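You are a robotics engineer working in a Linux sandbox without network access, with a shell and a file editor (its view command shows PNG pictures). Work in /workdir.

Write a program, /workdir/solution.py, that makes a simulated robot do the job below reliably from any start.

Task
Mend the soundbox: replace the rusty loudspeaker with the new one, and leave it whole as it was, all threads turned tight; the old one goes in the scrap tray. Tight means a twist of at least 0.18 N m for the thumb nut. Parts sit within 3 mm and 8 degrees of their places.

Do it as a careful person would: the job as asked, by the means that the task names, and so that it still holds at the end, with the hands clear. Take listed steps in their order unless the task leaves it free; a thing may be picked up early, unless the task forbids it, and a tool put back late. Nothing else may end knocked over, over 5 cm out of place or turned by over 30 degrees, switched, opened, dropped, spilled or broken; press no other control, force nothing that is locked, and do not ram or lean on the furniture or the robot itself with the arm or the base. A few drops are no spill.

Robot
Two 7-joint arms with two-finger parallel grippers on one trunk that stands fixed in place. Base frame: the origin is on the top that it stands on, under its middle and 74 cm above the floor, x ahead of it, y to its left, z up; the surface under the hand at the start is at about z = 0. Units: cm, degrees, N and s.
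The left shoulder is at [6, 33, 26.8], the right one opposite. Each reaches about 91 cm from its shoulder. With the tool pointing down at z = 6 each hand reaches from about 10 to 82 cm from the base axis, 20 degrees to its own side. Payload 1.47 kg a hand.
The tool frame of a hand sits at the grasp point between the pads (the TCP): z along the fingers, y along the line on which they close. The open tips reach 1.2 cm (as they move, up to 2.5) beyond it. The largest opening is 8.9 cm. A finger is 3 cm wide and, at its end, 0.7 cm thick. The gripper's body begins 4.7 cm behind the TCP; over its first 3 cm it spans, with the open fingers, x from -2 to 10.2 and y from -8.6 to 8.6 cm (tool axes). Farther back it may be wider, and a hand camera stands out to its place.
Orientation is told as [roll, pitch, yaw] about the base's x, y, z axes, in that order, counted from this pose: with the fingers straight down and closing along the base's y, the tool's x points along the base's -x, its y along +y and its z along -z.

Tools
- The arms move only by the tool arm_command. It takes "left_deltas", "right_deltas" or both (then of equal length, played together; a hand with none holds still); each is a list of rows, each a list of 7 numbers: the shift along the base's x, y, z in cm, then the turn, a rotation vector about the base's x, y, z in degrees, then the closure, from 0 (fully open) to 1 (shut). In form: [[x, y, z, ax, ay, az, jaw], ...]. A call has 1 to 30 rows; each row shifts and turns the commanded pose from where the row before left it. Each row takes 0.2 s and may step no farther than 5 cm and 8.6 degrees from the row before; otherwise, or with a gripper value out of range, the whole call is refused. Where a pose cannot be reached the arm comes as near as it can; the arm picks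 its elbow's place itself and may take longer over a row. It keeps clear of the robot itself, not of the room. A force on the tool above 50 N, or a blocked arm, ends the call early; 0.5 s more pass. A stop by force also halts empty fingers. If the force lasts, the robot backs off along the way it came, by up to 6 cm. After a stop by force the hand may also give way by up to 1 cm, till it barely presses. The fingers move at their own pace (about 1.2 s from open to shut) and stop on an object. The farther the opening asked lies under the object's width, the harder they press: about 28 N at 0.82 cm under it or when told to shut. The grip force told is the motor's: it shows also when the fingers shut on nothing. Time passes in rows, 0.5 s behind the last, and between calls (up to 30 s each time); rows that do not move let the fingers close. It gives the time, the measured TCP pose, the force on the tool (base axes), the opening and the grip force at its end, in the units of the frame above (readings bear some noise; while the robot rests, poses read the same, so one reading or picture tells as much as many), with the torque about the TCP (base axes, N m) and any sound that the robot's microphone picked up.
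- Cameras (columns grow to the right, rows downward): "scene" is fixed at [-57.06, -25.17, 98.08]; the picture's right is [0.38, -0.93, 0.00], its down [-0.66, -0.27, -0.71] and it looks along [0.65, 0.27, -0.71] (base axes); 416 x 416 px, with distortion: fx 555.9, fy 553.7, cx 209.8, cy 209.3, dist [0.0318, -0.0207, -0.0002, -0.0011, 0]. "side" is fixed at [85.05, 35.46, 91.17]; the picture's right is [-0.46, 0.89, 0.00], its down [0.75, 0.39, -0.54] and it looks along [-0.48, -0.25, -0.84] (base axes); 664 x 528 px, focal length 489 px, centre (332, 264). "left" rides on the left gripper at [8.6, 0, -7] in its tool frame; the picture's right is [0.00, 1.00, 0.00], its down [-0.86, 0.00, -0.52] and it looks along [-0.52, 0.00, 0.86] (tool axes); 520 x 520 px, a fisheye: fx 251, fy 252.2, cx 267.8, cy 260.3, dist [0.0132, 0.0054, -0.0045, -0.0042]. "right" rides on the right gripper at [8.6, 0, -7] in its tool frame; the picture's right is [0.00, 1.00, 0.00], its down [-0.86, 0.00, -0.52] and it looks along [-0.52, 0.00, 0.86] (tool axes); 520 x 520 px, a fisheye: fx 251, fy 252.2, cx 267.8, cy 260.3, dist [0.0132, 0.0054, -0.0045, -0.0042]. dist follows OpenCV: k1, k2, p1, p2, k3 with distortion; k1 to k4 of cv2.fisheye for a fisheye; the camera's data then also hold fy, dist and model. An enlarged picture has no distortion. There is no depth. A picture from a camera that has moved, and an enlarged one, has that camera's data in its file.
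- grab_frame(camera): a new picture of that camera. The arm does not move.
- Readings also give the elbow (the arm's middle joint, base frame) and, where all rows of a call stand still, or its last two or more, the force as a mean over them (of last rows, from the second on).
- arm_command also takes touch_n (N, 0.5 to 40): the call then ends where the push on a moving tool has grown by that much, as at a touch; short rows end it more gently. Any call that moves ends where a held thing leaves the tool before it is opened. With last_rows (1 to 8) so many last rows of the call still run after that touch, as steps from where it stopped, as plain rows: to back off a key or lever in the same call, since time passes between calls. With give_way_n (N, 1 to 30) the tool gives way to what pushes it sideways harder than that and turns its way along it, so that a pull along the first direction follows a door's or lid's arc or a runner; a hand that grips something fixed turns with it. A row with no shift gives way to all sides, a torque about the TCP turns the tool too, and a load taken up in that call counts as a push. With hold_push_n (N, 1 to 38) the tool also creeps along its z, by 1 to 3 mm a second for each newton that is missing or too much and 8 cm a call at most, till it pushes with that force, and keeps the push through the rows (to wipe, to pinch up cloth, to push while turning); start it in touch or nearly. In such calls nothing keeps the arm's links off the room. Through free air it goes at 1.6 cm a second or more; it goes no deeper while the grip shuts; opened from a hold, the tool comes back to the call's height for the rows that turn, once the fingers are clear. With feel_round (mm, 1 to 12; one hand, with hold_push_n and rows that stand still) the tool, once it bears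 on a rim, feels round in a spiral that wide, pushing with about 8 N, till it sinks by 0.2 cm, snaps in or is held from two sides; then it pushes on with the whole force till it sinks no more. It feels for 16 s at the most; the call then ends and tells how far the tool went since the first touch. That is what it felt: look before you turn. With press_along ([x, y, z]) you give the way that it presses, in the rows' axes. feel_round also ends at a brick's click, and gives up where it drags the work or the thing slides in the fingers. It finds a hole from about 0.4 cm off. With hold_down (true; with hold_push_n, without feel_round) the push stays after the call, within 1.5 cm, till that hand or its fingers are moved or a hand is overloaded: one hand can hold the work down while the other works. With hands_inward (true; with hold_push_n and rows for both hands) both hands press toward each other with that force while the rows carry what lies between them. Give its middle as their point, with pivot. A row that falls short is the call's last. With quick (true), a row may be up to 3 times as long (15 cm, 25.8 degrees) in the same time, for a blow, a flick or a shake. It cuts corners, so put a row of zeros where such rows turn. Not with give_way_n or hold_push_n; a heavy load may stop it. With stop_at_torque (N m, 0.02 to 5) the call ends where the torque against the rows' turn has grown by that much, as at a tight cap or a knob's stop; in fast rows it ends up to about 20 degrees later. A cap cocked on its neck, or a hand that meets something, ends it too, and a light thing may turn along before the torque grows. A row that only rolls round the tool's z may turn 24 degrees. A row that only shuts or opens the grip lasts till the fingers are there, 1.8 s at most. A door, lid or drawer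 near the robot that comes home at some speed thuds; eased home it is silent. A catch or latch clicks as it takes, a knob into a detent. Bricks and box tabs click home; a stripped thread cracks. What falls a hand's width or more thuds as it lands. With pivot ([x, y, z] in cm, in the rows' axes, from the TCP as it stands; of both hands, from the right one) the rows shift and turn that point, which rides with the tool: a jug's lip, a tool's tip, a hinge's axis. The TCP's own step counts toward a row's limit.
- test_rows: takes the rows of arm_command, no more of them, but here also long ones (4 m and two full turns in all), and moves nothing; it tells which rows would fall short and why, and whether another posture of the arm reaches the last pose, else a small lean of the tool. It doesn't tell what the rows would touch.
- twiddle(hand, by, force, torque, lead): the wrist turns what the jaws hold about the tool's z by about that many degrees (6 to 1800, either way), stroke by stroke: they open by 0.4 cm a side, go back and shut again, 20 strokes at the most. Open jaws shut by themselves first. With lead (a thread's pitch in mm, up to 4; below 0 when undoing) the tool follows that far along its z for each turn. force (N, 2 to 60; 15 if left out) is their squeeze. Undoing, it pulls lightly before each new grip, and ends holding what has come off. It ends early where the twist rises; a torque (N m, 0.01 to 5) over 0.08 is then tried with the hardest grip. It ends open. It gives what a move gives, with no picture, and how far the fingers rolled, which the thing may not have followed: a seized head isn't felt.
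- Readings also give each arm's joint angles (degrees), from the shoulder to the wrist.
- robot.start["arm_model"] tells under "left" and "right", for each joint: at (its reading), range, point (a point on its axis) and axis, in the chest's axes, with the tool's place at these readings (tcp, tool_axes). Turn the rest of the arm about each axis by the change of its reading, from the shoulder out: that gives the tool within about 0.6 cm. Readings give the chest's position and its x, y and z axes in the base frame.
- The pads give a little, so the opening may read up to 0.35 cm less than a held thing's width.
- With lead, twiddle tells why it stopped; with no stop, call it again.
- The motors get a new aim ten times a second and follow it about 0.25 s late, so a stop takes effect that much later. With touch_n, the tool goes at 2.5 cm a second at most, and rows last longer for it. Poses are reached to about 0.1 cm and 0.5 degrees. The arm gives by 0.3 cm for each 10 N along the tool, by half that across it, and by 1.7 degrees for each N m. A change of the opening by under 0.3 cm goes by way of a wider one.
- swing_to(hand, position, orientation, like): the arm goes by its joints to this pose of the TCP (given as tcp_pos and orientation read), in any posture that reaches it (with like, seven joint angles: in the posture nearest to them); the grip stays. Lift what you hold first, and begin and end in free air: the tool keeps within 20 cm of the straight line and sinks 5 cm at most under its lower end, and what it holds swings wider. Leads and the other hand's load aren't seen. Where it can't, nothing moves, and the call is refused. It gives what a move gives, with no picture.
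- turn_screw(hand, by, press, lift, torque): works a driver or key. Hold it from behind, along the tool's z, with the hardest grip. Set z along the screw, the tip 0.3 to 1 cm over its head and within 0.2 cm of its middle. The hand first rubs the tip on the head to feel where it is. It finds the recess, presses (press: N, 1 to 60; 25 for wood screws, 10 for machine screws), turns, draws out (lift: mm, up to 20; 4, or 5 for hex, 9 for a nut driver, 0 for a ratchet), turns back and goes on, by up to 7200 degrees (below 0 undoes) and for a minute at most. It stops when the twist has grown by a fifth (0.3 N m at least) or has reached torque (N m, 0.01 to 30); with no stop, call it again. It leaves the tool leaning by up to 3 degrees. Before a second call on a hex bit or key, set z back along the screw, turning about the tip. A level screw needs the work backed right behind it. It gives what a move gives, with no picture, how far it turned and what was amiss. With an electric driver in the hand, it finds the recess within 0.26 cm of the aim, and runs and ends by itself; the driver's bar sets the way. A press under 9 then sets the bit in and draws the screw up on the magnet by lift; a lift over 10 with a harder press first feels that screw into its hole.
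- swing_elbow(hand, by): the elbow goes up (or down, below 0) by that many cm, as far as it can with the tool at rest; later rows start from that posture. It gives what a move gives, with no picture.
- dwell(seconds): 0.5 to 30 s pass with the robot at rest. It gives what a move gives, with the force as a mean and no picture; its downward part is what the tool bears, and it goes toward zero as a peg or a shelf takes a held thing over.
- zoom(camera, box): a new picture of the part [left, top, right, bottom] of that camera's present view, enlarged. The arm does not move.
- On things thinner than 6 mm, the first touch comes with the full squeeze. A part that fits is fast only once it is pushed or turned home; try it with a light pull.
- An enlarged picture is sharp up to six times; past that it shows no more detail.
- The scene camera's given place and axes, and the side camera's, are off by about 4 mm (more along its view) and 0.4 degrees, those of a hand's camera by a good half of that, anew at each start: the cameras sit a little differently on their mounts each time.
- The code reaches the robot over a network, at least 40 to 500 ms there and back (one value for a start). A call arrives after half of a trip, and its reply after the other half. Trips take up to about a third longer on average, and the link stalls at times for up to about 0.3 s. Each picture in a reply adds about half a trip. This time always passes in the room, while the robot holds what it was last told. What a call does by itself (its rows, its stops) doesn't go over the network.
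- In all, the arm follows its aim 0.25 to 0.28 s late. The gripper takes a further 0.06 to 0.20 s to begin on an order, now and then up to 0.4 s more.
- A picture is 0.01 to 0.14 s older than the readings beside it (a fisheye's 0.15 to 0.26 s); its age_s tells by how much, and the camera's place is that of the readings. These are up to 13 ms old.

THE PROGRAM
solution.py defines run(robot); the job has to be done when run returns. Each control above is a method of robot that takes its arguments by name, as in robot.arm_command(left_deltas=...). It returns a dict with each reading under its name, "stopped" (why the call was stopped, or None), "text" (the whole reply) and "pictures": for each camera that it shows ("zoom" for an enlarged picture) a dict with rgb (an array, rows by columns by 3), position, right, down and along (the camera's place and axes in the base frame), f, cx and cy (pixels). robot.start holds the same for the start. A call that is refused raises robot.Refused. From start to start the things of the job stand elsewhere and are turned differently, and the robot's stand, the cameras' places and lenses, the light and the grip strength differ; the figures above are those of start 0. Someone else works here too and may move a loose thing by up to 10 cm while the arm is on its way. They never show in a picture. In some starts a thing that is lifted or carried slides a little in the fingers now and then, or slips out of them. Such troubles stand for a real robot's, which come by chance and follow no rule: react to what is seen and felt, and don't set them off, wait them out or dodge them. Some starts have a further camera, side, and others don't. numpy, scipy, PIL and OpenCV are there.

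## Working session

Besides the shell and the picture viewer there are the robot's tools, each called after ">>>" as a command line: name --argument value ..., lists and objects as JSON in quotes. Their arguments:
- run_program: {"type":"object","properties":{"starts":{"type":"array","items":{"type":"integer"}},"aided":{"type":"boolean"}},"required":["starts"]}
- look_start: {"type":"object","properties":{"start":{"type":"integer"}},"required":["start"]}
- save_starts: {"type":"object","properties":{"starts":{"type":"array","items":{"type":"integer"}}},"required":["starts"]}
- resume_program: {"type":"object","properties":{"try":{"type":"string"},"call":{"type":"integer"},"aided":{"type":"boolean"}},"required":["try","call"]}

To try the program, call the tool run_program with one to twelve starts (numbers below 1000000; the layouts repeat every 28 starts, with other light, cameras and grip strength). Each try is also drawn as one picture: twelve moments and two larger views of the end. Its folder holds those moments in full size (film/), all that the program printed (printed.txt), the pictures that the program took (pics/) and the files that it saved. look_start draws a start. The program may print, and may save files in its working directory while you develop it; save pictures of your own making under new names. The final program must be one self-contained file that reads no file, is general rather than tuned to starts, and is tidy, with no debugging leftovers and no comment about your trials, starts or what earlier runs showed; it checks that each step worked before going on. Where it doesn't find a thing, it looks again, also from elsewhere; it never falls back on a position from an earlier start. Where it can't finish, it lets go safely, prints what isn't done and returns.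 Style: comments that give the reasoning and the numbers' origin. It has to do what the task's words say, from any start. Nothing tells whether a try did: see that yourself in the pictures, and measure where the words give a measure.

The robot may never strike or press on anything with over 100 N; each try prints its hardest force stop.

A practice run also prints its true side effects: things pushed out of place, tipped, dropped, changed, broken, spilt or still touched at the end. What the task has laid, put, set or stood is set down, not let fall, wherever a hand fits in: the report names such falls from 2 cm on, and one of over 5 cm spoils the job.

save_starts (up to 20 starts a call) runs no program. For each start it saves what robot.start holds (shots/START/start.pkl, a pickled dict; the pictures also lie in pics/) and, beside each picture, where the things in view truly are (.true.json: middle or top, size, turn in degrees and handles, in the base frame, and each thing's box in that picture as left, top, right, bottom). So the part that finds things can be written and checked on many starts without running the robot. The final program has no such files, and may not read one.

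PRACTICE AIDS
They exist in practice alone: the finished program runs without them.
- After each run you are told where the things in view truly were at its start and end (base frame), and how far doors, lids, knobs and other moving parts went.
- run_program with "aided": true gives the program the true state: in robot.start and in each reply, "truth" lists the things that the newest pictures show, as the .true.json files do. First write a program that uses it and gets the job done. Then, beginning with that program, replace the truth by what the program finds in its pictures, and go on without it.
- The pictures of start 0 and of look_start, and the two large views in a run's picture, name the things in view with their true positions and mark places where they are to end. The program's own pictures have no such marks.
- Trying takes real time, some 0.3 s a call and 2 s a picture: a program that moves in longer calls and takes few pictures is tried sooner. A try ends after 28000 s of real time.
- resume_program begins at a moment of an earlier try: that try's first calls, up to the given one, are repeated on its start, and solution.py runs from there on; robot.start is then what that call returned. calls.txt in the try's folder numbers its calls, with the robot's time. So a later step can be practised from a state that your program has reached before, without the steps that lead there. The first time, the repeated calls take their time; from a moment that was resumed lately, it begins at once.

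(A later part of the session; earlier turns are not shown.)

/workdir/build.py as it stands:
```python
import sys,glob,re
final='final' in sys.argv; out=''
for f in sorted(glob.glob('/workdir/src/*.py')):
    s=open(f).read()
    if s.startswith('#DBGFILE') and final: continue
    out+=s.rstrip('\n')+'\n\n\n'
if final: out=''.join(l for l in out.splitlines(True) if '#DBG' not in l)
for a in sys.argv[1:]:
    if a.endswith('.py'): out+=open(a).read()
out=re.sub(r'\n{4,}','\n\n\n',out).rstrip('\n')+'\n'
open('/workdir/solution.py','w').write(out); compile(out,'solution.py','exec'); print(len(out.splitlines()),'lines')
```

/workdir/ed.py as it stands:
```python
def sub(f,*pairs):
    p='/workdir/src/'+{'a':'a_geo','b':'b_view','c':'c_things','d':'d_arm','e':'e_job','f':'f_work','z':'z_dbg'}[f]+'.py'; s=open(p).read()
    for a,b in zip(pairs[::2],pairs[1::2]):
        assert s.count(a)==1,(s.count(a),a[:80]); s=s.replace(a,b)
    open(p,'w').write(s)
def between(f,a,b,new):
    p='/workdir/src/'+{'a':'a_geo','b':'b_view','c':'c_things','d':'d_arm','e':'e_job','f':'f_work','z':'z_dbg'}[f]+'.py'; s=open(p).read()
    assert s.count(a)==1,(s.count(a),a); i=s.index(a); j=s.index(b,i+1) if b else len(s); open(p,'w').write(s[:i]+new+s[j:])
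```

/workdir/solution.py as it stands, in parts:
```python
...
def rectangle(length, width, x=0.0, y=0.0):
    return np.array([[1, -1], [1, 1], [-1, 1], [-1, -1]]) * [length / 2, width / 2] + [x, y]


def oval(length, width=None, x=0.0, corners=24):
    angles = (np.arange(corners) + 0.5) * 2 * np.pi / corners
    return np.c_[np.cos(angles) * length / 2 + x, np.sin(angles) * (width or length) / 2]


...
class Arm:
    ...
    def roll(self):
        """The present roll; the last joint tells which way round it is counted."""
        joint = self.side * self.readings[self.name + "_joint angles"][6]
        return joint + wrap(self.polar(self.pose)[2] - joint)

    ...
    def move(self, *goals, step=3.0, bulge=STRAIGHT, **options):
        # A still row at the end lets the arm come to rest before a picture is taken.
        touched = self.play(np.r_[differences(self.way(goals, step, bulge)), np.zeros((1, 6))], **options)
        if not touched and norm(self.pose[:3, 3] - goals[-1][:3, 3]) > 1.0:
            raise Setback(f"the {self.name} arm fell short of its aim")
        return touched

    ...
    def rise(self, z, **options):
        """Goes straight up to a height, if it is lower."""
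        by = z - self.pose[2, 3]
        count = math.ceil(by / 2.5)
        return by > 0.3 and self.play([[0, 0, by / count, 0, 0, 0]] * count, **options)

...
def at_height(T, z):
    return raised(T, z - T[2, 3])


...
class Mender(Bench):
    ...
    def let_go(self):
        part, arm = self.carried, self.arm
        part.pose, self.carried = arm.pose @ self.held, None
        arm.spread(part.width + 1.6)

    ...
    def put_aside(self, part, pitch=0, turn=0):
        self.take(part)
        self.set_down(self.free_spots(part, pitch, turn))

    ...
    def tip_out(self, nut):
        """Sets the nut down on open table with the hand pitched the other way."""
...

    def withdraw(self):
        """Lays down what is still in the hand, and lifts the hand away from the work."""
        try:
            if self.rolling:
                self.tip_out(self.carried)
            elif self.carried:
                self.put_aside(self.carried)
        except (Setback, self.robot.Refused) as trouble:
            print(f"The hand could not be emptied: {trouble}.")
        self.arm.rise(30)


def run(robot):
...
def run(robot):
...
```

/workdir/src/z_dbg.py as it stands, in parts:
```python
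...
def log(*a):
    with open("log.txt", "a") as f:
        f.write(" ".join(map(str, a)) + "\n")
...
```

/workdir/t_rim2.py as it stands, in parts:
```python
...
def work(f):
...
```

>>> run_program --starts '[216,177,208,180,188,149,5,11,14,18]' --aided true

```text
start 216: the program ran to its end; ended at 48 s after 37 calls; force stops 0; side effects: none; picture: runs/060_start216/film.png
truly, at the start (base frame, cm): speaker panel middle [15.4, -11.9, 4.5], turned -94.0 degrees; new loudspeaker middle [15.7, 19.6, 2.5], turned -169.0 degrees; rear cover middle [15.4, -11.9, 5.7], turned -94.0 degrees; thumb nut middle [15.8, -6.0, 8.0], turned -94.0 degrees; thumb nut middle [15.0, -17.8, 8.0], turned -94.0 degrees; pod scrap top [22.0, -47.4, 0.4], turned -60.0 degrees; leaflet middle [39.5, -3.7, 13.3], turned -84.0 degrees; scrap tray middle [22.0, -47.4, 1.5], turned -60.0 degrees
truly, at the end (base frame, cm): speaker panel middle [15.4, -11.9, 4.5], turned -94.0 degrees; new loudspeaker middle [15.7, 19.6, 2.5], turned -169.0 degrees; rear cover middle [15.4, -11.9, 5.7], turned -94.0 degrees; thumb nut middle [15.8, -6.0, 8.0], turned -94.0 degrees; thumb nut middle [15.0, -17.8, 8.0], turned -94.0 degrees; pod scrap top [22.0, -47.4, 0.4], turned -60.0 degrees; leaflet middle [39.5, -3.7, 13.3], turned -84.0 degrees; spares board middle [11.9, 12.6, 0.8], turned -104.0 degrees; scrap tray middle [22.0, -47.4, 1.5], turned -60.0 degrees

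start 177: the program ran to its end; ended at 85 s after 43 calls; force stops 0; side effects: none; picture: runs/060_start177/film.png
truly, at the start (base frame, cm): speaker panel middle [22.9, 17.9, 4.5], turned -160.0 degrees; new loudspeaker middle [47.1, 43.2, 2.6], turned 35.0 degrees; rear cover middle [22.9, 17.9, 5.7], turned -160.0 degrees; thumb nut middle [28.5, 19.9, 8.0], turned -160.0 degrees; thumb nut middle [17.4, 15.9, 8.0], turned -160.0 degrees; pod scrap top [14.0, -10.8, 0.4], turned -129.0 degrees; leaflet middle [49.3, -4.1, 13.3], turned -132.0 degrees; spares board middle [41.1, 36.5, 0.8], turned -162.0 degrees; scrap tray middle [14.0, -10.8, 1.5], turned -129.0 degrees
truly, at the end (base frame, cm): speaker panel middle [22.9, 17.9, 4.5], turned -160.0 degrees; new loudspeaker middle [47.1, 43.2, 2.6], turned 35.0 degrees; rear cover middle [22.9, 17.9, 5.7], turned -160.0 degrees; thumb nut middle [28.5, 19.9, 8.0], turned -160.0 degrees; thumb nut middle [17.4, 15.9, 8.0], turned -160.0 degrees; pod scrap top [14.0, -10.8, 0.4], turned -129.0 degrees; scrap tray middle [14.0, -10.8, 1.5], turned -129.0 degrees; spares board middle [41.1, 36.5, 0.8], turned -162.0 degrees; leaflet middle [49.3, -4.1, 13.3], turned -132.0 degrees

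start 208: the program ran to its end; ended at 64 s after 40 calls; force stops 0; side effects: none; picture: runs/060_start208/film.png
truly, at the start (base frame, cm): speaker panel middle [19.3, -13.2, 4.5], turned -54.0 degrees; new loudspeaker middle [25.6, 21.3, 2.8], turned -110.0 degrees; rear cover middle [19.3, -13.2, 5.7], turned -54.0 degrees; thumb nut middle [15.8, -8.4, 8.0], turned -54.0 degrees; thumb nut middle [22.8, -17.9, 8.0], turned -54.0 degrees; pod scrap top [25.1, -47.2, 0.4], turned -109.0 degrees; leaflet middle [50.9, -8.2, 13.3], turned -95.0 degrees; scrap tray middle [25.1, -47.2, 1.5], turned -109.0 degrees; spares board middle [22.0, 16.0, 0.8], turned -117.0 degrees
truly, at the end (base frame, cm): speaker panel middle [19.3, -13.2, 4.5], turned -54.0 degrees; new loudspeaker middle [25.6, 21.3, 2.8], turned -110.0 degrees; rear cover middle [19.3, -13.2, 5.7], turned -54.0 degrees; thumb nut middle [15.8, -8.4, 8.0], turned -54.0 degrees; thumb nut middle [22.8, -17.9, 8.0], turned -54.0 degrees; pod scrap top [25.1, -47.2, 0.4], turned -109.0 degrees; leaflet middle [50.9, -8.2, 13.3], turned -95.0 degrees; scrap tray middle [25.1, -47.2, 1.5], turned -109.0 degrees; spares board middle [22.0, 16.0, 0.8], turned -117.0 degrees

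start 180: the program ran to its end; ended at 57 s after 40 calls; force stops 0; side effects: none; picture: runs/060_start180/film.png
truly, at the start (base frame, cm): speaker panel middle [19.3, -13.2, 4.5], turned -54.0 degrees; new loudspeaker middle [25.6, 21.3, 2.8], turned -110.0 degrees; rear cover middle [19.3, -13.2, 5.7], turned -54.0 degrees; thumb nut middle [15.8, -8.4, 8.0], turned -54.0 degrees; thumb nut middle [22.8, -17.9, 8.0], turned -54.0 degrees; pod scrap top [25.1, -47.2, 0.4], turned -109.0 degrees; leaflet middle [50.9, -8.2, 13.3], turned -95.0 degrees; scrap tray middle [25.1, -47.2, 1.5], turned -109.0 degrees; spares board middle [22.0, 16.0, 0.8], turned -117.0 degrees
truly, at the end (base frame, cm): speaker panel middle [19.3, -13.2, 4.5], turned -54.0 degrees; new loudspeaker middle [25.6, 21.3, 2.8], turned -110.0 degrees; rear cover middle [19.3, -13.2, 5.7], turned -54.0 degrees; thumb nut middle [15.8, -8.4, 8.0], turned -54.0 degrees; thumb nut middle [22.8, -17.9, 8.0], turned -54.0 degrees; pod scrap top [25.1, -47.2, 0.4], turned -109.0 degrees; leaflet middle [50.9, -8.2, 13.3], turned -95.0 degrees; scrap tray middle [25.1, -47.2, 1.5], turned -109.0 degrees; spares board middle [22.0, 16.0, 0.8], turned -117.0 degrees

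start 188: the program ran to its end; ended at 58 s after 37 calls; force stops 0; side effects: none; picture: runs/060_start188/film.png
truly, at the start (base frame, cm): speaker panel middle [15.4, -11.9, 4.5], turned -94.0 degrees; new loudspeaker middle [15.7, 19.6, 2.5], turned -169.0 degrees; rear cover middle [15.4, -11.9, 5.7], turned -94.0 degrees; thumb nut middle [15.8, -6.0, 8.0], turned -94.0 degrees; thumb nut middle [15.0, -17.8, 8.0], turned -94.0 degrees; pod scrap top [22.0, -47.4, 0.4], turned -60.0 degrees; leaflet middle [39.5, -3.7, 13.3], turned -84.0 degrees; scrap tray middle [22.0, -47.4, 1.5], turned -60.0 degrees
truly, at the end (base frame, cm): speaker panel middle [15.4, -11.9, 4.5], turned -94.0 degrees; new loudspeaker middle [15.7, 19.6, 2.5], turned -169.0 degrees; rear cover middle [15.4, -11.9, 5.7], turned -94.0 degrees; thumb nut middle [15.8, -6.0, 8.0], turned -94.0 degrees; thumb nut middle [15.0, -17.8, 8.0], turned -94.0 degrees; pod scrap top [22.0, -47.4, 0.4], turned -60.0 degrees; leaflet middle [39.5, -3.7, 13.3], turned -84.0 degrees; spares board middle [11.9, 12.6, 0.8], turned -104.0 degrees; scrap tray middle [22.0, -47.4, 1.5], turned -60.0 degrees

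start 149: the program ran to its end; ended at 56 s after 42 calls; force stops 0; side effects: none; picture: runs/060_start149/film.png
truly, at the start (base frame, cm): speaker panel middle [22.9, 17.9, 4.5], turned -160.0 degrees; new loudspeaker middle [47.1, 43.2, 2.6], turned 35.0 degrees; rear cover middle [22.9, 17.9, 5.7], turned -160.0 degrees; thumb nut middle [28.5, 19.9, 8.0], turned -160.0 degrees; thumb nut middle [17.4, 15.9, 8.0], turned -160.0 degrees; pod scrap top [14.0, -10.8, 0.4], turned -129.0 degrees; leaflet middle [49.3, -4.1, 13.3], turned -132.0 degrees; spares board middle [41.1, 36.5, 0.8], turned -162.0 degrees; scrap tray middle [14.0, -10.8, 1.5], turned -129.0 degrees
truly, at the end (base frame, cm): speaker panel middle [22.9, 17.9, 4.5], turned -160.0 degrees; new loudspeaker middle [47.1, 43.2, 2.6], turned 35.0 degrees; rear cover middle [22.9, 17.9, 5.7], turned -160.0 degrees; thumb nut middle [28.5, 19.9, 8.0], turned -160.0 degrees; thumb nut middle [17.4, 15.9, 8.0], turned -160.0 degrees; pod scrap top [14.0, -10.8, 0.4], turned -129.0 degrees; scrap tray middle [14.0, -10.8, 1.5], turned -129.0 degrees; spares board middle [41.1, 36.5, 0.8], turned -162.0 degrees; leaflet middle [49.3, -4.1, 13.3], turned -132.0 degrees

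start 5: the program ran to its end; ended at 51 s after 41 calls; force stops 0; side effects: none; picture: runs/060_start5/film.png
truly, at the start (base frame, cm): speaker panel middle [24.7, 20.2, 4.5], turned -153.0 degrees; new loudspeaker middle [50.4, 26.2, 1.6], turned 65.0 degrees; rear cover middle [24.7, 20.2, 5.7], turned -153.0 degrees; thumb nut middle [29.9, 22.8, 8.0], turned -153.0 degrees; thumb nut middle [19.4, 17.5, 8.0], turned -153.0 degrees; pod scrap top [11.9, -9.7, 0.4], turned -134.0 degrees; leaflet middle [52.7, 2.9, 13.3], turned -129.0 degrees; spares board middle [46.1, 37.9, 0.8], turned -130.0 degrees; scrap tray middle [11.9, -9.7, 1.5], turned -134.0 degrees
truly, at the end (base frame, cm): speaker panel middle [24.7, 20.2, 4.5], turned -153.0 degrees; new loudspeaker middle [50.4, 26.2, 1.6], turned 65.0 degrees; rear cover middle [24.7, 20.2, 5.7], turned -153.0 degrees; thumb nut middle [29.9, 22.8, 8.0], turned -153.0 degrees; thumb nut middle [19.4, 17.5, 8.0], turned -153.0 degrees; pod scrap top [11.9, -9.7, 0.4], turned -134.0 degrees; scrap tray middle [11.9, -9.7, 1.5], turned -134.0 degrees; leaflet middle [52.7, 2.9, 13.3], turned -129.0 degrees; spares board middle [46.1, 37.9, 0.8], turned -130.0 degrees

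start 11: the program ran to its end; ended at 89 s after 37 calls; force stops 0; side effects: none; picture: runs/060_start11/film.png
truly, at the start (base frame, cm): speaker panel middle [22.2, 20.2, 4.5], turned -166.0 degrees; new loudspeaker middle [46.2, 43.4, 3.2], turned -171.0 degrees; rear cover middle [22.2, 20.2, 5.7], turned -166.0 degrees; thumb nut middle [27.9, 21.6, 8.0], turned -166.0 degrees; thumb nut middle [16.5, 18.7, 8.0], turned -166.0 degrees; pod scrap top [10.1, -10.0, 0.4], turned -137.0 degrees; leaflet middle [50.6, 6.6, 13.3], turned -131.0 degrees; spares board middle [42.7, 42.1, 0.8], turned -146.0 degrees
truly, at the end (base frame, cm): speaker panel middle [22.2, 20.2, 4.5], turned -166.0 degrees; new loudspeaker middle [46.2, 43.4, 3.2], turned -171.0 degrees; rear cover middle [22.2, 20.2, 5.7], turned -166.0 degrees; thumb nut middle [27.9, 21.6, 8.0], turned -166.0 degrees; thumb nut middle [16.5, 18.7, 8.0], turned -166.0 degrees; pod scrap top [10.1, -10.0, 0.4], turned -137.0 degrees; leaflet middle [50.6, 6.6, 13.3], turned -131.0 degrees; scrap tray middle [10.1, -10.0, 1.5], turned -137.0 degrees; spares board middle [42.7, 42.1, 0.8], turned -146.0 degrees

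start 14: the program ran to its end; ended at 84 s after 35 calls; force stops 0; side effects: none; picture: runs/060_start14/film.png
truly, at the start (base frame, cm): speaker panel middle [21.3, 18.9, 4.5], turned -158.0 degrees; new loudspeaker middle [50.2, 29.5, 2.1], turned -156.0 degrees; rear cover middle [21.3, 18.9, 5.7], turned -158.0 degrees; thumb nut middle [26.7, 21.1, 8.0], turned -158.0 degrees; thumb nut middle [15.8, 16.6, 8.0], turned -158.0 degrees; pod scrap top [12.0, -13.2, 0.4], turned -155.0 degrees; leaflet middle [48.7, 3.7, 13.3], turned -136.0 degrees; spares board middle [45.1, 37.7, 0.8], turned -105.0 degrees
truly, at the end (base frame, cm): speaker panel middle [21.3, 18.9, 4.5], turned -158.0 degrees; new loudspeaker middle [50.2, 29.5, 2.1], turned -156.0 degrees; rear cover middle [21.3, 18.9, 5.7], turned -158.0 degrees; thumb nut middle [26.7, 21.1, 8.0], turned -158.0 degrees; thumb nut middle [15.8, 16.6, 8.0], turned -158.0 degrees; pod scrap top [12.0, -13.2, 0.4], turned -155.0 degrees; leaflet middle [48.7, 3.7, 13.3], turned -136.0 degrees; scrap tray middle [12.0, -13.2, 1.5], turned -155.0 degrees; spares board middle [45.1, 37.7, 0.8], turned -105.0 degrees

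start 18: the program ran to its end; ended at 78 s after 40 calls; force stops 0; side effects: none; picture: runs/060_start18/film.png
truly, at the start (base frame, cm): speaker panel middle [16.0, -10.3, 4.5], turned -89.0 degrees; new loudspeaker middle [21.4, 15.6, 2.6], turned -91.0 degrees; rear cover middle [16.0, -10.3, 5.7], turned -89.0 degrees; thumb nut middle [15.9, -4.4, 8.0], turned -89.0 degrees; thumb nut middle [16.1, -16.2, 8.0], turned -89.0 degrees; pod scrap top [37.3, -35.2, 0.4], turned -109.0 degrees; leaflet middle [47.8, 6.0, 13.3], turned -96.0 degrees; scrap tray middle [37.3, -35.2, 1.5], turned -109.0 degrees
truly, at the end (base frame, cm): speaker panel middle [16.0, -10.3, 4.5], turned -89.0 degrees; new loudspeaker middle [21.4, 15.6, 2.6], turned -91.0 degrees; rear cover middle [16.0, -10.3, 5.7], turned -89.0 degrees; thumb nut middle [15.9, -4.4, 8.0], turned -89.0 degrees; thumb nut middle [16.1, -16.2, 8.0], turned -89.0 degrees; pod scrap top [37.3, -35.2, 0.4], turned -109.0 degrees; scrap tray middle [37.3, -35.2, 1.5], turned -109.0 degrees; leaflet middle [47.8, 6.0, 13.3], turned -96.0 degrees; spares board middle [20.1, 24.5, 0.8], turned -110.0 degrees
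```

```bash
cd /workdir && cat > dry.py <<'EOF'
import sys,glob,re
for d in sorted(glob.glob(f'runs/{sys.argv[1]}_start*'),key=lambda d:int(d.split('start')[1])):
    L=open(d+'/log.txt').read().split('\n')
    park=[l.strip()[7:] for l in L if 'PARKED' in l]
    c=lambda w:sum(w in l for l in L)
    print(d.split('start')[1], int(d.split('start')[1])%28, park, 'walls',c(' walls'),'cam',c(' cameras'),'test',c('would fall short'),'rem',c('REMEDY'),'WALL',c('WALL'),'swi',c(' swi '),'leant',c('leant'))
EOF
python3 dry.py 060
```

```text
5 5 ['[42.37 -12.00 48.00] -29.4 -29.4 81 False'] walls 0 cam 0 test 0 rem 0 WALL 1 swi 2 leant 0
11 11 ['[42.37 -12.00 48.00] -30.9 -30.9 87 False'] walls 0 cam 0 test 0 rem 0 WALL 4 swi 2 leant 0
14 14 ['[42.37 -12.00 48.00] -27.7 -27.7 91 False'] walls 0 cam 0 test 0 rem 0 WALL 5 swi 2 leant 0
18 18 ['[47.36 40.29 48.00] -31.6 -31.6 205 False'] walls 1 cam 0 test 0 rem 0 WALL 3 swi 2 leant 0
149 9 ['[42.37 -12.00 48.00] -27.3 -27.3 83 False'] walls 0 cam 0 test 0 rem 0 WALL 0 swi 2 leant 0
177 9 ['[42.37 -12.00 48.00] -27.4 -27.4 65 False'] walls 0 cam 0 test 0 rem 0 WALL 4 swi 2 leant 0
180 12 ['[48.00 33.00 48.00] -23.2 -23.2 81 False'] walls 1 cam 0 test 0 rem 0 WALL 0 swi 2 leant 0
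188 20 ['[42.37 12.00 48.00] -25.7 -25.7 60 False'] walls 0 cam 0 test 0 rem 0 WALL 0 swi 2 leant 0
208 12 ['[48.00 33.00 48.00] -23.4 -23.4 110 False'] walls 0 cam 0 test 0 rem 0 WALL 0 swi 2 leant 0
216 20 ['[42.37 12.00 48.00] -25.6 -25.6 60 False'] walls 1 cam 0 test 0 rem 0 WALL 0 swi 2 leant 0
```

```bash
cd /workdir && grep -n "SETBACK\|STEP\|TIP\|fit [0-9]*  thumb nut" runs/059_start208/log.txt | cut -c1-125 | awk 'NR<=62' | grep -v "STEP.*\(cover\|strap\|speaker\)" | head -56; for s in 174 175 176 178 179 181 182 183 184 208; do echo -n "$s aims $(grep -c AIM runs/059_start$s/log.txt) felt $(grep -c FELT runs/059_start$s/log.txt) leant $(grep -c leant runs/059_start$s/log.txt) cannot $(grep -c cannot runs/059_start$s/log.txt); "; done
```

```text
1:STEP find the panel
29:STEP take off the thumb nut
34:   fit 11  thumb nut [15.86 -8.42 7.20] yaw 140.8 tilt 0.2 edges 0.93 col 0.92
36:   fit 12  thumb nut [15.87 -8.44 7.21] yaw 141.0 tilt 0.6 edges 0.93 col 0.91
126:   fit 15  thumb nut [30.01 1.94 -0.09] yaw 74.6 tilt 0.3 edges 0.88 col 0.97
127:STEP take off the thumb nut
133:   fit 17  thumb nut [22.78 -18.01 7.23] yaw 141.2 tilt 0.2 edges 0.90 col 0.91
135:   fit 18  thumb nut [22.75 -18.02 7.23] yaw 111.3 tilt 0.2 edges 0.93 col 0.97
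221:SETBACK the right arm was stopped: stopped in row 17 (right hand): the held thing left the tool; the commanded pose is no
226:   fit 20  thumb nut [38.35 -38.74 -0.16] yaw -7.7 tilt 1.1 edges 0.95 col 0.97
229:   fit 21  thumb nut [38.37 -38.89 -0.04] yaw -7.5 tilt 1.8 edges 0.90 col 0.97
231:   fit 22  thumb nut [38.35 -38.90 0.01] yaw -7.5 tilt 0.3 edges 0.96 col 0.97
249:   fit 25  thumb nut [43.98 -61.94 -0.02] yaw -36.7 tilt 2.5 edges 0.92 col 0.97
302:SETBACK the right arm was stopped: stopped in row 9 (right hand): the held thing left the tool; the commanded pose is now
1208:STEP fit the thumb nut
1211:   fit 74  thumb nut [30.01 1.97 -0.12] yaw 74.6 tilt 1.2 edges 0.91 col 0.97
1213:   fit 75  thumb nut [30.07 2.02 -0.00] yaw 74.5 tilt 0.0 edges 0.01 col 0.45
1215:   fit 76  thumb nut [39.39 4.45 -0.49] yaw 8.6 tilt 1.9 edges 0.73 col 0.97
1216:SETBACK the thumb nut has fallen over
1220:   fit 77  thumb nut [39.39 4.51 -0.45] yaw -8.7 tilt 1.0 edges 0.75 col 0.97
1223:   fit 78  thumb nut [39.20 4.57 -0.11] yaw 74.5 tilt 0.3 edges 0.91 col 0.97
1225:   fit 79  thumb nut [39.24 4.60 -0.05] yaw 74.2 tilt 0.1 edges 0.92 col 0.97
1252:   fit 82  thumb nut [32.07 11.91 -0.05] yaw 83.9 tilt 0.9 edges 0.87 col 0.97
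1257:   fit 83  thumb nut [32.06 11.95 -0.07] yaw 83.9 tilt 1.4 edges 0.93 col 0.97
1259:   fit 84  thumb nut [32.03 11.92 -0.03] yaw 83.5 tilt 0.3 edges 0.96 col 0.97
1339:   fit 90  thumb nut [15.62 -8.67 7.29] yaw 158.7 tilt 0.0 edges 0.84 col 0.92
1341:STEP fit the thumb nut
1345:   fit 91  thumb nut [43.98 -61.89 -0.05] yaw -36.8 tilt 2.4 edges 0.92 col 0.97
1347:   fit 92  thumb nut [43.96 -61.91 -0.02] yaw -36.7 tilt 0.1 edges 0.96 col 0.97
1441:   fit 98  thumb nut [22.34 -18.32 7.25] yaw 139.4 tilt 0.3 edges 0.83 col 0.97
174 aims 6 felt 1 leant 0 cannot 10; 175 aims 7 felt 0 leant 0 cannot 263; 176 aims 6 felt 0 leant 0 cannot 4; 178 aims 5 felt 0 leant 0 cannot 4; 179 aims 6 felt 0 leant 0 cannot 3; 181 aims 6 felt 0 leant 0 cannot 1; 182 aims 5 felt 0 leant 0 cannot 7; 183 aims 5 felt 0 leant 0 cannot 6; 184 aims 6 felt 1 leant 0 cannot 0; 208 aims 5 felt 0 leant 0 cannot 752; 
```

```bash
cd /workdir && for s in 208 175; do echo == $s; awk '/cannot/{k=$2" "(($3=="walls"||$3=="cameras")?$3:"test"); c[k]++; n++; if(k~/test/) last=$0; next} {if(n>15){printf "%s\n   -> ", prev; for(k in c) printf "%s:%d ",k,c[k]; print "\n" last; print $0}; n=0; delete c; last=""; prev=$0}' runs/059_start$s/log.txt | sed 's/F \[[^]]*\]//; s/row [0-9, ]* (/(/' | cut -c1-190; done
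```

```text
== 208
987 l arm 2  [47.97 33.02 48.00] [-0.1, 0.3, 129.9]  gap 8.89 e 1 j -17 -49  
   -> right walls:72 

990 r arm 9  [13.97 -65.91 38.99] [-0.1, 0.2, 133.6]  gap 3.41 e -7 j -24 -18  
STEP fit the new loudspeaker
   -> right walls:24 

1048 l arm 2  [47.97 33.02 48.00] [-0.1, 0.3, 129.9]  gap 8.89 e 1 j -17 -49  
1048 l arm 2  [47.97 33.02 48.00] [-0.1, 0.3, 129.9]  gap 8.89 e 1 j -17 -49  
   -> right walls:216 

1053 r arm 8  [25.03 -47.28 38.88] [0.1, 0.3, 71.1]  gap 5.2 e 13 j 19 51  
1054 r swi 0  [25.99 -47.97 38.91] [0.0, 0.1, 71.1]  gap 5.2 e 1 j 2 71  
   -> right test:108 
   cannot right [25.78 22.62 5.86] 0 right hand would fall short: (row 13: the arm is stretched; short by 2.8 cm and 10.0 degrees; another posture of the arm reaches the last pose)
1090 r arm 30  [25.12 20.04 30.37] [-1.5, 7.5, -110.8]  gap 5.2 e -5 j 53 9  
STEP fit the clamp strap
   -> right walls:24 

1144 l arm 2  [47.98 33.00 47.99] [-0.1, 0.3, 129.9]  gap 8.89 e 1 j -17 -49  
1144 l arm 2  [47.98 33.00 47.99] [-0.1, 0.3, 129.9]  gap 8.89 e 1 j -17 -49  
   -> right walls:216 

1148 r arm 8  [21.55 -16.68 38.93] [-0.2, 0.1, -55.2]  gap 5.2 e 11 j 16 -97  
1179 l arm 2  [47.99 33.00 47.99] [0.1, -0.2, 129.9]  gap 8.89 e 1 j -17 -49  
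   -> right walls:36 

1182 r arm 10  [14.14 -65.89 38.89] [0.1, -0.4, 133.2]  gap 1.81 e -14 j -39 -5  
== 175
STEP fit the clamp strap
   -> left walls:24 

1019 r arm 2  [42.36 -12.05 47.97] [-0.2, -0.1, -149.8]  gap 8.86 e 0 j 6 -1  
1019 r arm 2  [42.36 -12.05 47.97] [-0.2, -0.1, -149.8]  gap 8.86 e 0 j 6 -1  
   -> left walls:216 

1023 l arm 8  [18.53 13.13 38.93] [0.1, 0.0, -141.6]  gap 5.18 e -13 j 19 74  
```

```bash
cd /workdir && python3 build.py final && python3 -m py_compile solution.py && grep -n -i "DBG\|log(\|dump\|open(\|pickle\|truth\|aided\|trial\|\btries\b\|earlier\|layout\|practice\|imwrite" solution.py; sed -n 1,40p solution.py; awk 'length>140' solution.py | wc -l; python3 - <<'EOF'
import ast,re
src=open('/workdir/solution.py').read(); t=ast.parse(src)
names=[n.name for n in ast.walk(t) if isinstance(n,(ast.FunctionDef,ast.ClassDef))]+[x.id for n in t.body if isinstance(n,ast.Assign) for tg in n.targets for x in ast.walk(tg) if isinstance(x,ast.Name)]
names+=[a.asname or a.name for n in t.body if isinstance(n,(ast.Import,ast.ImportFrom)) for a in n.names]
print('unused:',[n for n in names if len(re.findall(r'\b'+re.escape(n)+r'\b',src))<2])
import builtins
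g=set(names)|set(dir(builtins))
loc={a.arg for n in ast.walk(t) if isinstance(n,ast.arguments) for a in n.args+n.kwonlyargs+[x for x in (n.vararg,n.kwarg) if x]}|{n.id for n in ast.walk(t) if isinstance(n,ast.Name) and isinstance(n.ctx,ast.Store)}|{n.name for n in ast.walk(t) if isinstance(n,ast.ExceptHandler)}
print('undefined:',{n.id for n in ast.walk(t) if isinstance(n,ast.Name)}-g-loc)
EOF
sed -n '/def make_way/,/def begin/p' solution.py; tail -16 solution.py
```

```text
1672 lines
185:# Ranges of log(red / green), log(blue / green) and log(green), each counted from the table's in the same camera, which
213:        light = np.log(cv2.GaussianBlur(self.rgb, (0, 0), 1) + 6)
220:        tints = tints[(tints[:, 2] > np.log(60)) & (tints[:, 2] < np.log(245))]
1556:        """Tries a step till it works, unless one trouble keeps coming back. Returns whether it worked."""
import math
import re
from itertools import product

import cv2
import numpy as np
from scipy import ndimage
from scipy.optimize import least_squares
from scipy.spatial import ConvexHull
from scipy.spatial.transform import Rotation

# ---------------------------------------------------------------------------------------------------------------------
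# Poses: 4 x 4 matrices, lengths in cm, angles in degrees
# ---------------------------------------------------------------------------------------------------------------------


def pose(xyz=(0, 0, 0), yaw=0.0):
    """A level pose."""
    return nudge([*xyz, 0, 0, yaw])


def nudge(six):
    """The pose made of a shift and a rotation vector."""
    T = np.eye(4)
    T[:3, :3] = cv2.Rodrigues(np.radians(np.asarray(six[3:], float)))[0]
    T[:3, 3] = six[:3]
    return T


def pitched(angle, about=(0, 0, 0)):
    """The turn about a line along y through a point."""
    return pose(about) @ nudge([0, 0, 0, 0, angle, 0]) @ inv(pose(about))


def six_of(T):
    return np.r_[T[:3, 3], Rotation.from_matrix(T[:3, :3]).as_rotvec(degrees=True)]


def apply(T, points):
    return np.asarray(points, float) @ T[:3, :3].T + T[:3, 3]
1
unused: []
undefined: set()
    def make_way(self, sites):
        """Parks the idle arm high, clear of the walls, and far from the lines along which the other one reaches."""
        idle, options = self.arm.other, []
        reach = np.concatenate([np.linspace(self.arm.shoulder, site[:2], 12) for site in sites])
        for bearing, distance, roll in product(range(-90, 91, 10), (23, 28, 34, 42), (-100, -50, 0, 50, 100)):
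            goal = idle.from_polar(bearing, distance, HIGH + 9, roll)
            if (clearance := idle.clearance(goal)) > 0.5:
                room = min(norm(reach - point[:2], axis=1).min() for point in (goal[:, 3], (goal @ CAMERA_MOUNT)[:, 3]))
                cost = 0.05 * norm(goal[:2, 3] - idle.pose[:2, 3]) + 0.005 * abs(roll - idle.roll) + max(0, LEEWAY - clearance)
                cost += sum(max(0, 15 - norm(goal[:2, 3] - place)) for place in self.poor_parkings)
                options.append((cost - min(room, 34), goal))
        options.sort(key=lambda option: option[0])
        # A good place is worth a venture on the way there.
        for first in (0, 15):
            for venture, (_, goal) in product((False, True), options[first:first + 15]):
                if idle.try_move(goal, venture):
                    return

    def travel_height(self):
        lowest = self.carried.corners(self.held)[:, 2].min() if self.carried else 0
        return CLEAR + max(2.5, -lowest)

    def go(self, options):
        """Of some options, each a pose to go to and those to follow, goes to the first within reach, and returns it."""
        arm = self.arm
        sites = [arm.pose[:, 3], self.panel.pose[:, 3], options[0][0][:, 3]]
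        # The table's edge need not be a wall, so in the last resort a way may pass beyond it.
        plans = [(None, [STRAIGHT, (7, 0, 0)], False), (lambda: self.make_way(sites), DETOURS, False), (arm.unwind, DETOURS, True)]
        for remedy, bulges, venture in plans:
            if remedy:
                remedy()
            for (hover, *goals), bulge in product(options, bulges):
                near = norm(hover[:2, 3] - arm.pose[:2, 3]) < 1.5
                z = max(hover[2, 3], arm.pose[2, 3] if near or arm.pose[2, 3] > 26 else self.travel_height())
                arm.rise(z)
                way = [at_height(hover, z), hover]
                if arm.can(way + goals, bulge, venture):
                    (arm.creep if venture or arm.clearance(hover) < 0 else arm.move)(*way, bulge=bulge)
                    return (hover, *goals)
        self.poor_parkings.append(arm.other.pose[:2, 3])
        raise Setback("the place is out of reach")

    def begin(self):
                self.put_aside(self.carried)
        except (Setback, self.robot.Refused) as trouble:
            print(f"The hand could not be emptied: {trouble}.")
        self.arm.rise(30)


def run(robot):
    mender = Mender(robot)
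    steps = [("find the", lambda _: mender.begin(), mender.panel), *mender.steps()]
    for index, (verb, action, part) in enumerate(steps):
        if not mender.persist(verb, action, part):
            print("Not done: " + "; ".join(f"{verb} {part.name}" for verb, _, part in steps[index:]) + ".")
            break
    else:
        print("The soundbox is mended.")
    mender.withdraw()
```

```bash
cd /workdir && cat > /tmp/e5.py <<'EOF'
import sys; sys.path.insert(0,'/workdir')
from ed import *
between('f', '    def withdraw(self):', 'def run(robot):', '''    def empty_hand(self):
        if self.rolling:
            self.tip_out(self.carried)
        elif self.carried:
            self.put_aside(self.carried)

    def lower_on_the_spot(self):
        """With no free place in reach, the part in the hand is let down where it is till it rests."""
        if self.carried:
            self.arm.move(at_height(self.arm.pose, 2.6), step=0.3, touch_n=3)
            self.let_go()

    def withdraw(self):
        """Lays down what is still in the hand, and lifts the hand away from the work."""
        for step in (self.empty_hand, self.lower_on_the_spot, lambda: self.arm.rise(30)):
            try:
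                step()
            except (Setback, self.robot.Refused) as trouble:
                print(f"Trying to get the hand clear: {trouble}.")


''')
EOF
python3 /tmp/e5.py && awk 'length>140{print FILENAME": "FNR": "$0}' src/[a-f]_*.py | grep -v DBG; python3 build.py final && python3 -m py_compile solution.py && sed -n '/def empty_hand/,$p' solution.py | head -28 && rm -rf keep/src_061 && cp -r src keep/src_061 && cp solution.py keep/final_061.py
```

```text
src/c_things.py: 92:     rim = np.concatenate([oval(1.8, corners=12)[3 * k:3 * k + 3] + corner for k, corner in enumerate(np.roll(rectangle(18.26, 11.26), -1, 0))])
1681 lines
    def empty_hand(self):
        if self.rolling:
            self.tip_out(self.carried)
        elif self.carried:
            self.put_aside(self.carried)

    def lower_on_the_spot(self):
        """With no free place in reach, the part in the hand is let down where it is till it rests."""
        if self.carried:
            self.arm.move(at_height(self.arm.pose, 2.6), step=0.3, touch_n=3)
            self.let_go()

    def withdraw(self):
        """Lays down what is still in the hand, and lifts the hand away from the work."""
        for step in (self.empty_hand, self.lower_on_the_spot, lambda: self.arm.rise(30)):
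            try:
                step()
            except (Setback, self.robot.Refused) as trouble:
                print(f"Trying to get the hand clear: {trouble}.")


def run(robot):
    mender = Mender(robot)
    steps = [("find the", lambda _: mender.begin(), mender.panel), *mender.steps()]
    for index, (verb, action, part) in enumerate(steps):
        if not mender.persist(verb, action, part):
            print("Not done: " + "; ".join(f"{verb} {part.name}" for verb, _, part in steps[index:]) + ".")
            break
```

```bash
cd /workdir && cat > /tmp/e6.py <<'EOF'
import sys; sys.path.insert(0,'/workdir')
from ed import *
sub('c', '''    rim = np.concatenate([oval(1.8, corners=12)[3 * k:3 * k + 3] + corner for k, corner in enumerate(np.roll(rectangle(18.26, 11.26), -1, 0))])
''', '''    corners = np.roll(rectangle(18.26, 11.26), -1, 0)
    rim = np.concatenate([oval(1.8, corners=12)[3 * k:3 * k + 3] + corner for k, corner in enumerate(corners)])
''')
EOF
python3 /tmp/e6.py && sed -n '/def make_tray/,/^def /p' src/c_things.py && python3 build.py final && python3 -c "
import runpy; g=runpy.run_path('solution.py'); g['make_tray'](); print('ok')" && rm -rf keep/src_061 && cp -r src keep/src_061 && cp solution.py keep/final_061.py
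```

```text
def make_tray():
    tray = Thing("scrap tray", (20, 13, 3))
    # Its round corners tell where the ends are when the speaker in the hand hides the rest of them.
    corners = np.roll(rectangle(18.26, 11.26), -1, 0)
    rim = np.concatenate([oval(1.8, corners=12)[3 * k:3 * k + 3] + corner for k, corner in enumerate(corners)])
    tray.edges = Shape().solid(rim, 0, 3, shades=(REDDER, ANY, ANY)).edges
    tray.solid(rectangle(19, 12), 0, 0.4, top=0)
    for side in (1, -1):
        tray.solid(rectangle(19.4, 0.3, y=6.15 * side), 0, 2.8, top=0).solid(rectangle(0.3, 12.4, 9.65 * side), 0, 2.8, top=0)
    tray.paint("red", 2.5, (4, 5.3), (0, 5.3)).paint("red", 2.5, (8.8, 5.3), (8.8, 0))
    return tray.paint("table", 1.5, (12, 0), (12, 5)).paint("table", 1.5, (7, 8.5), (0, 8.5))


def search(view, thing, near, radius, height=0.0, count=4):
1682 lines
ok
```

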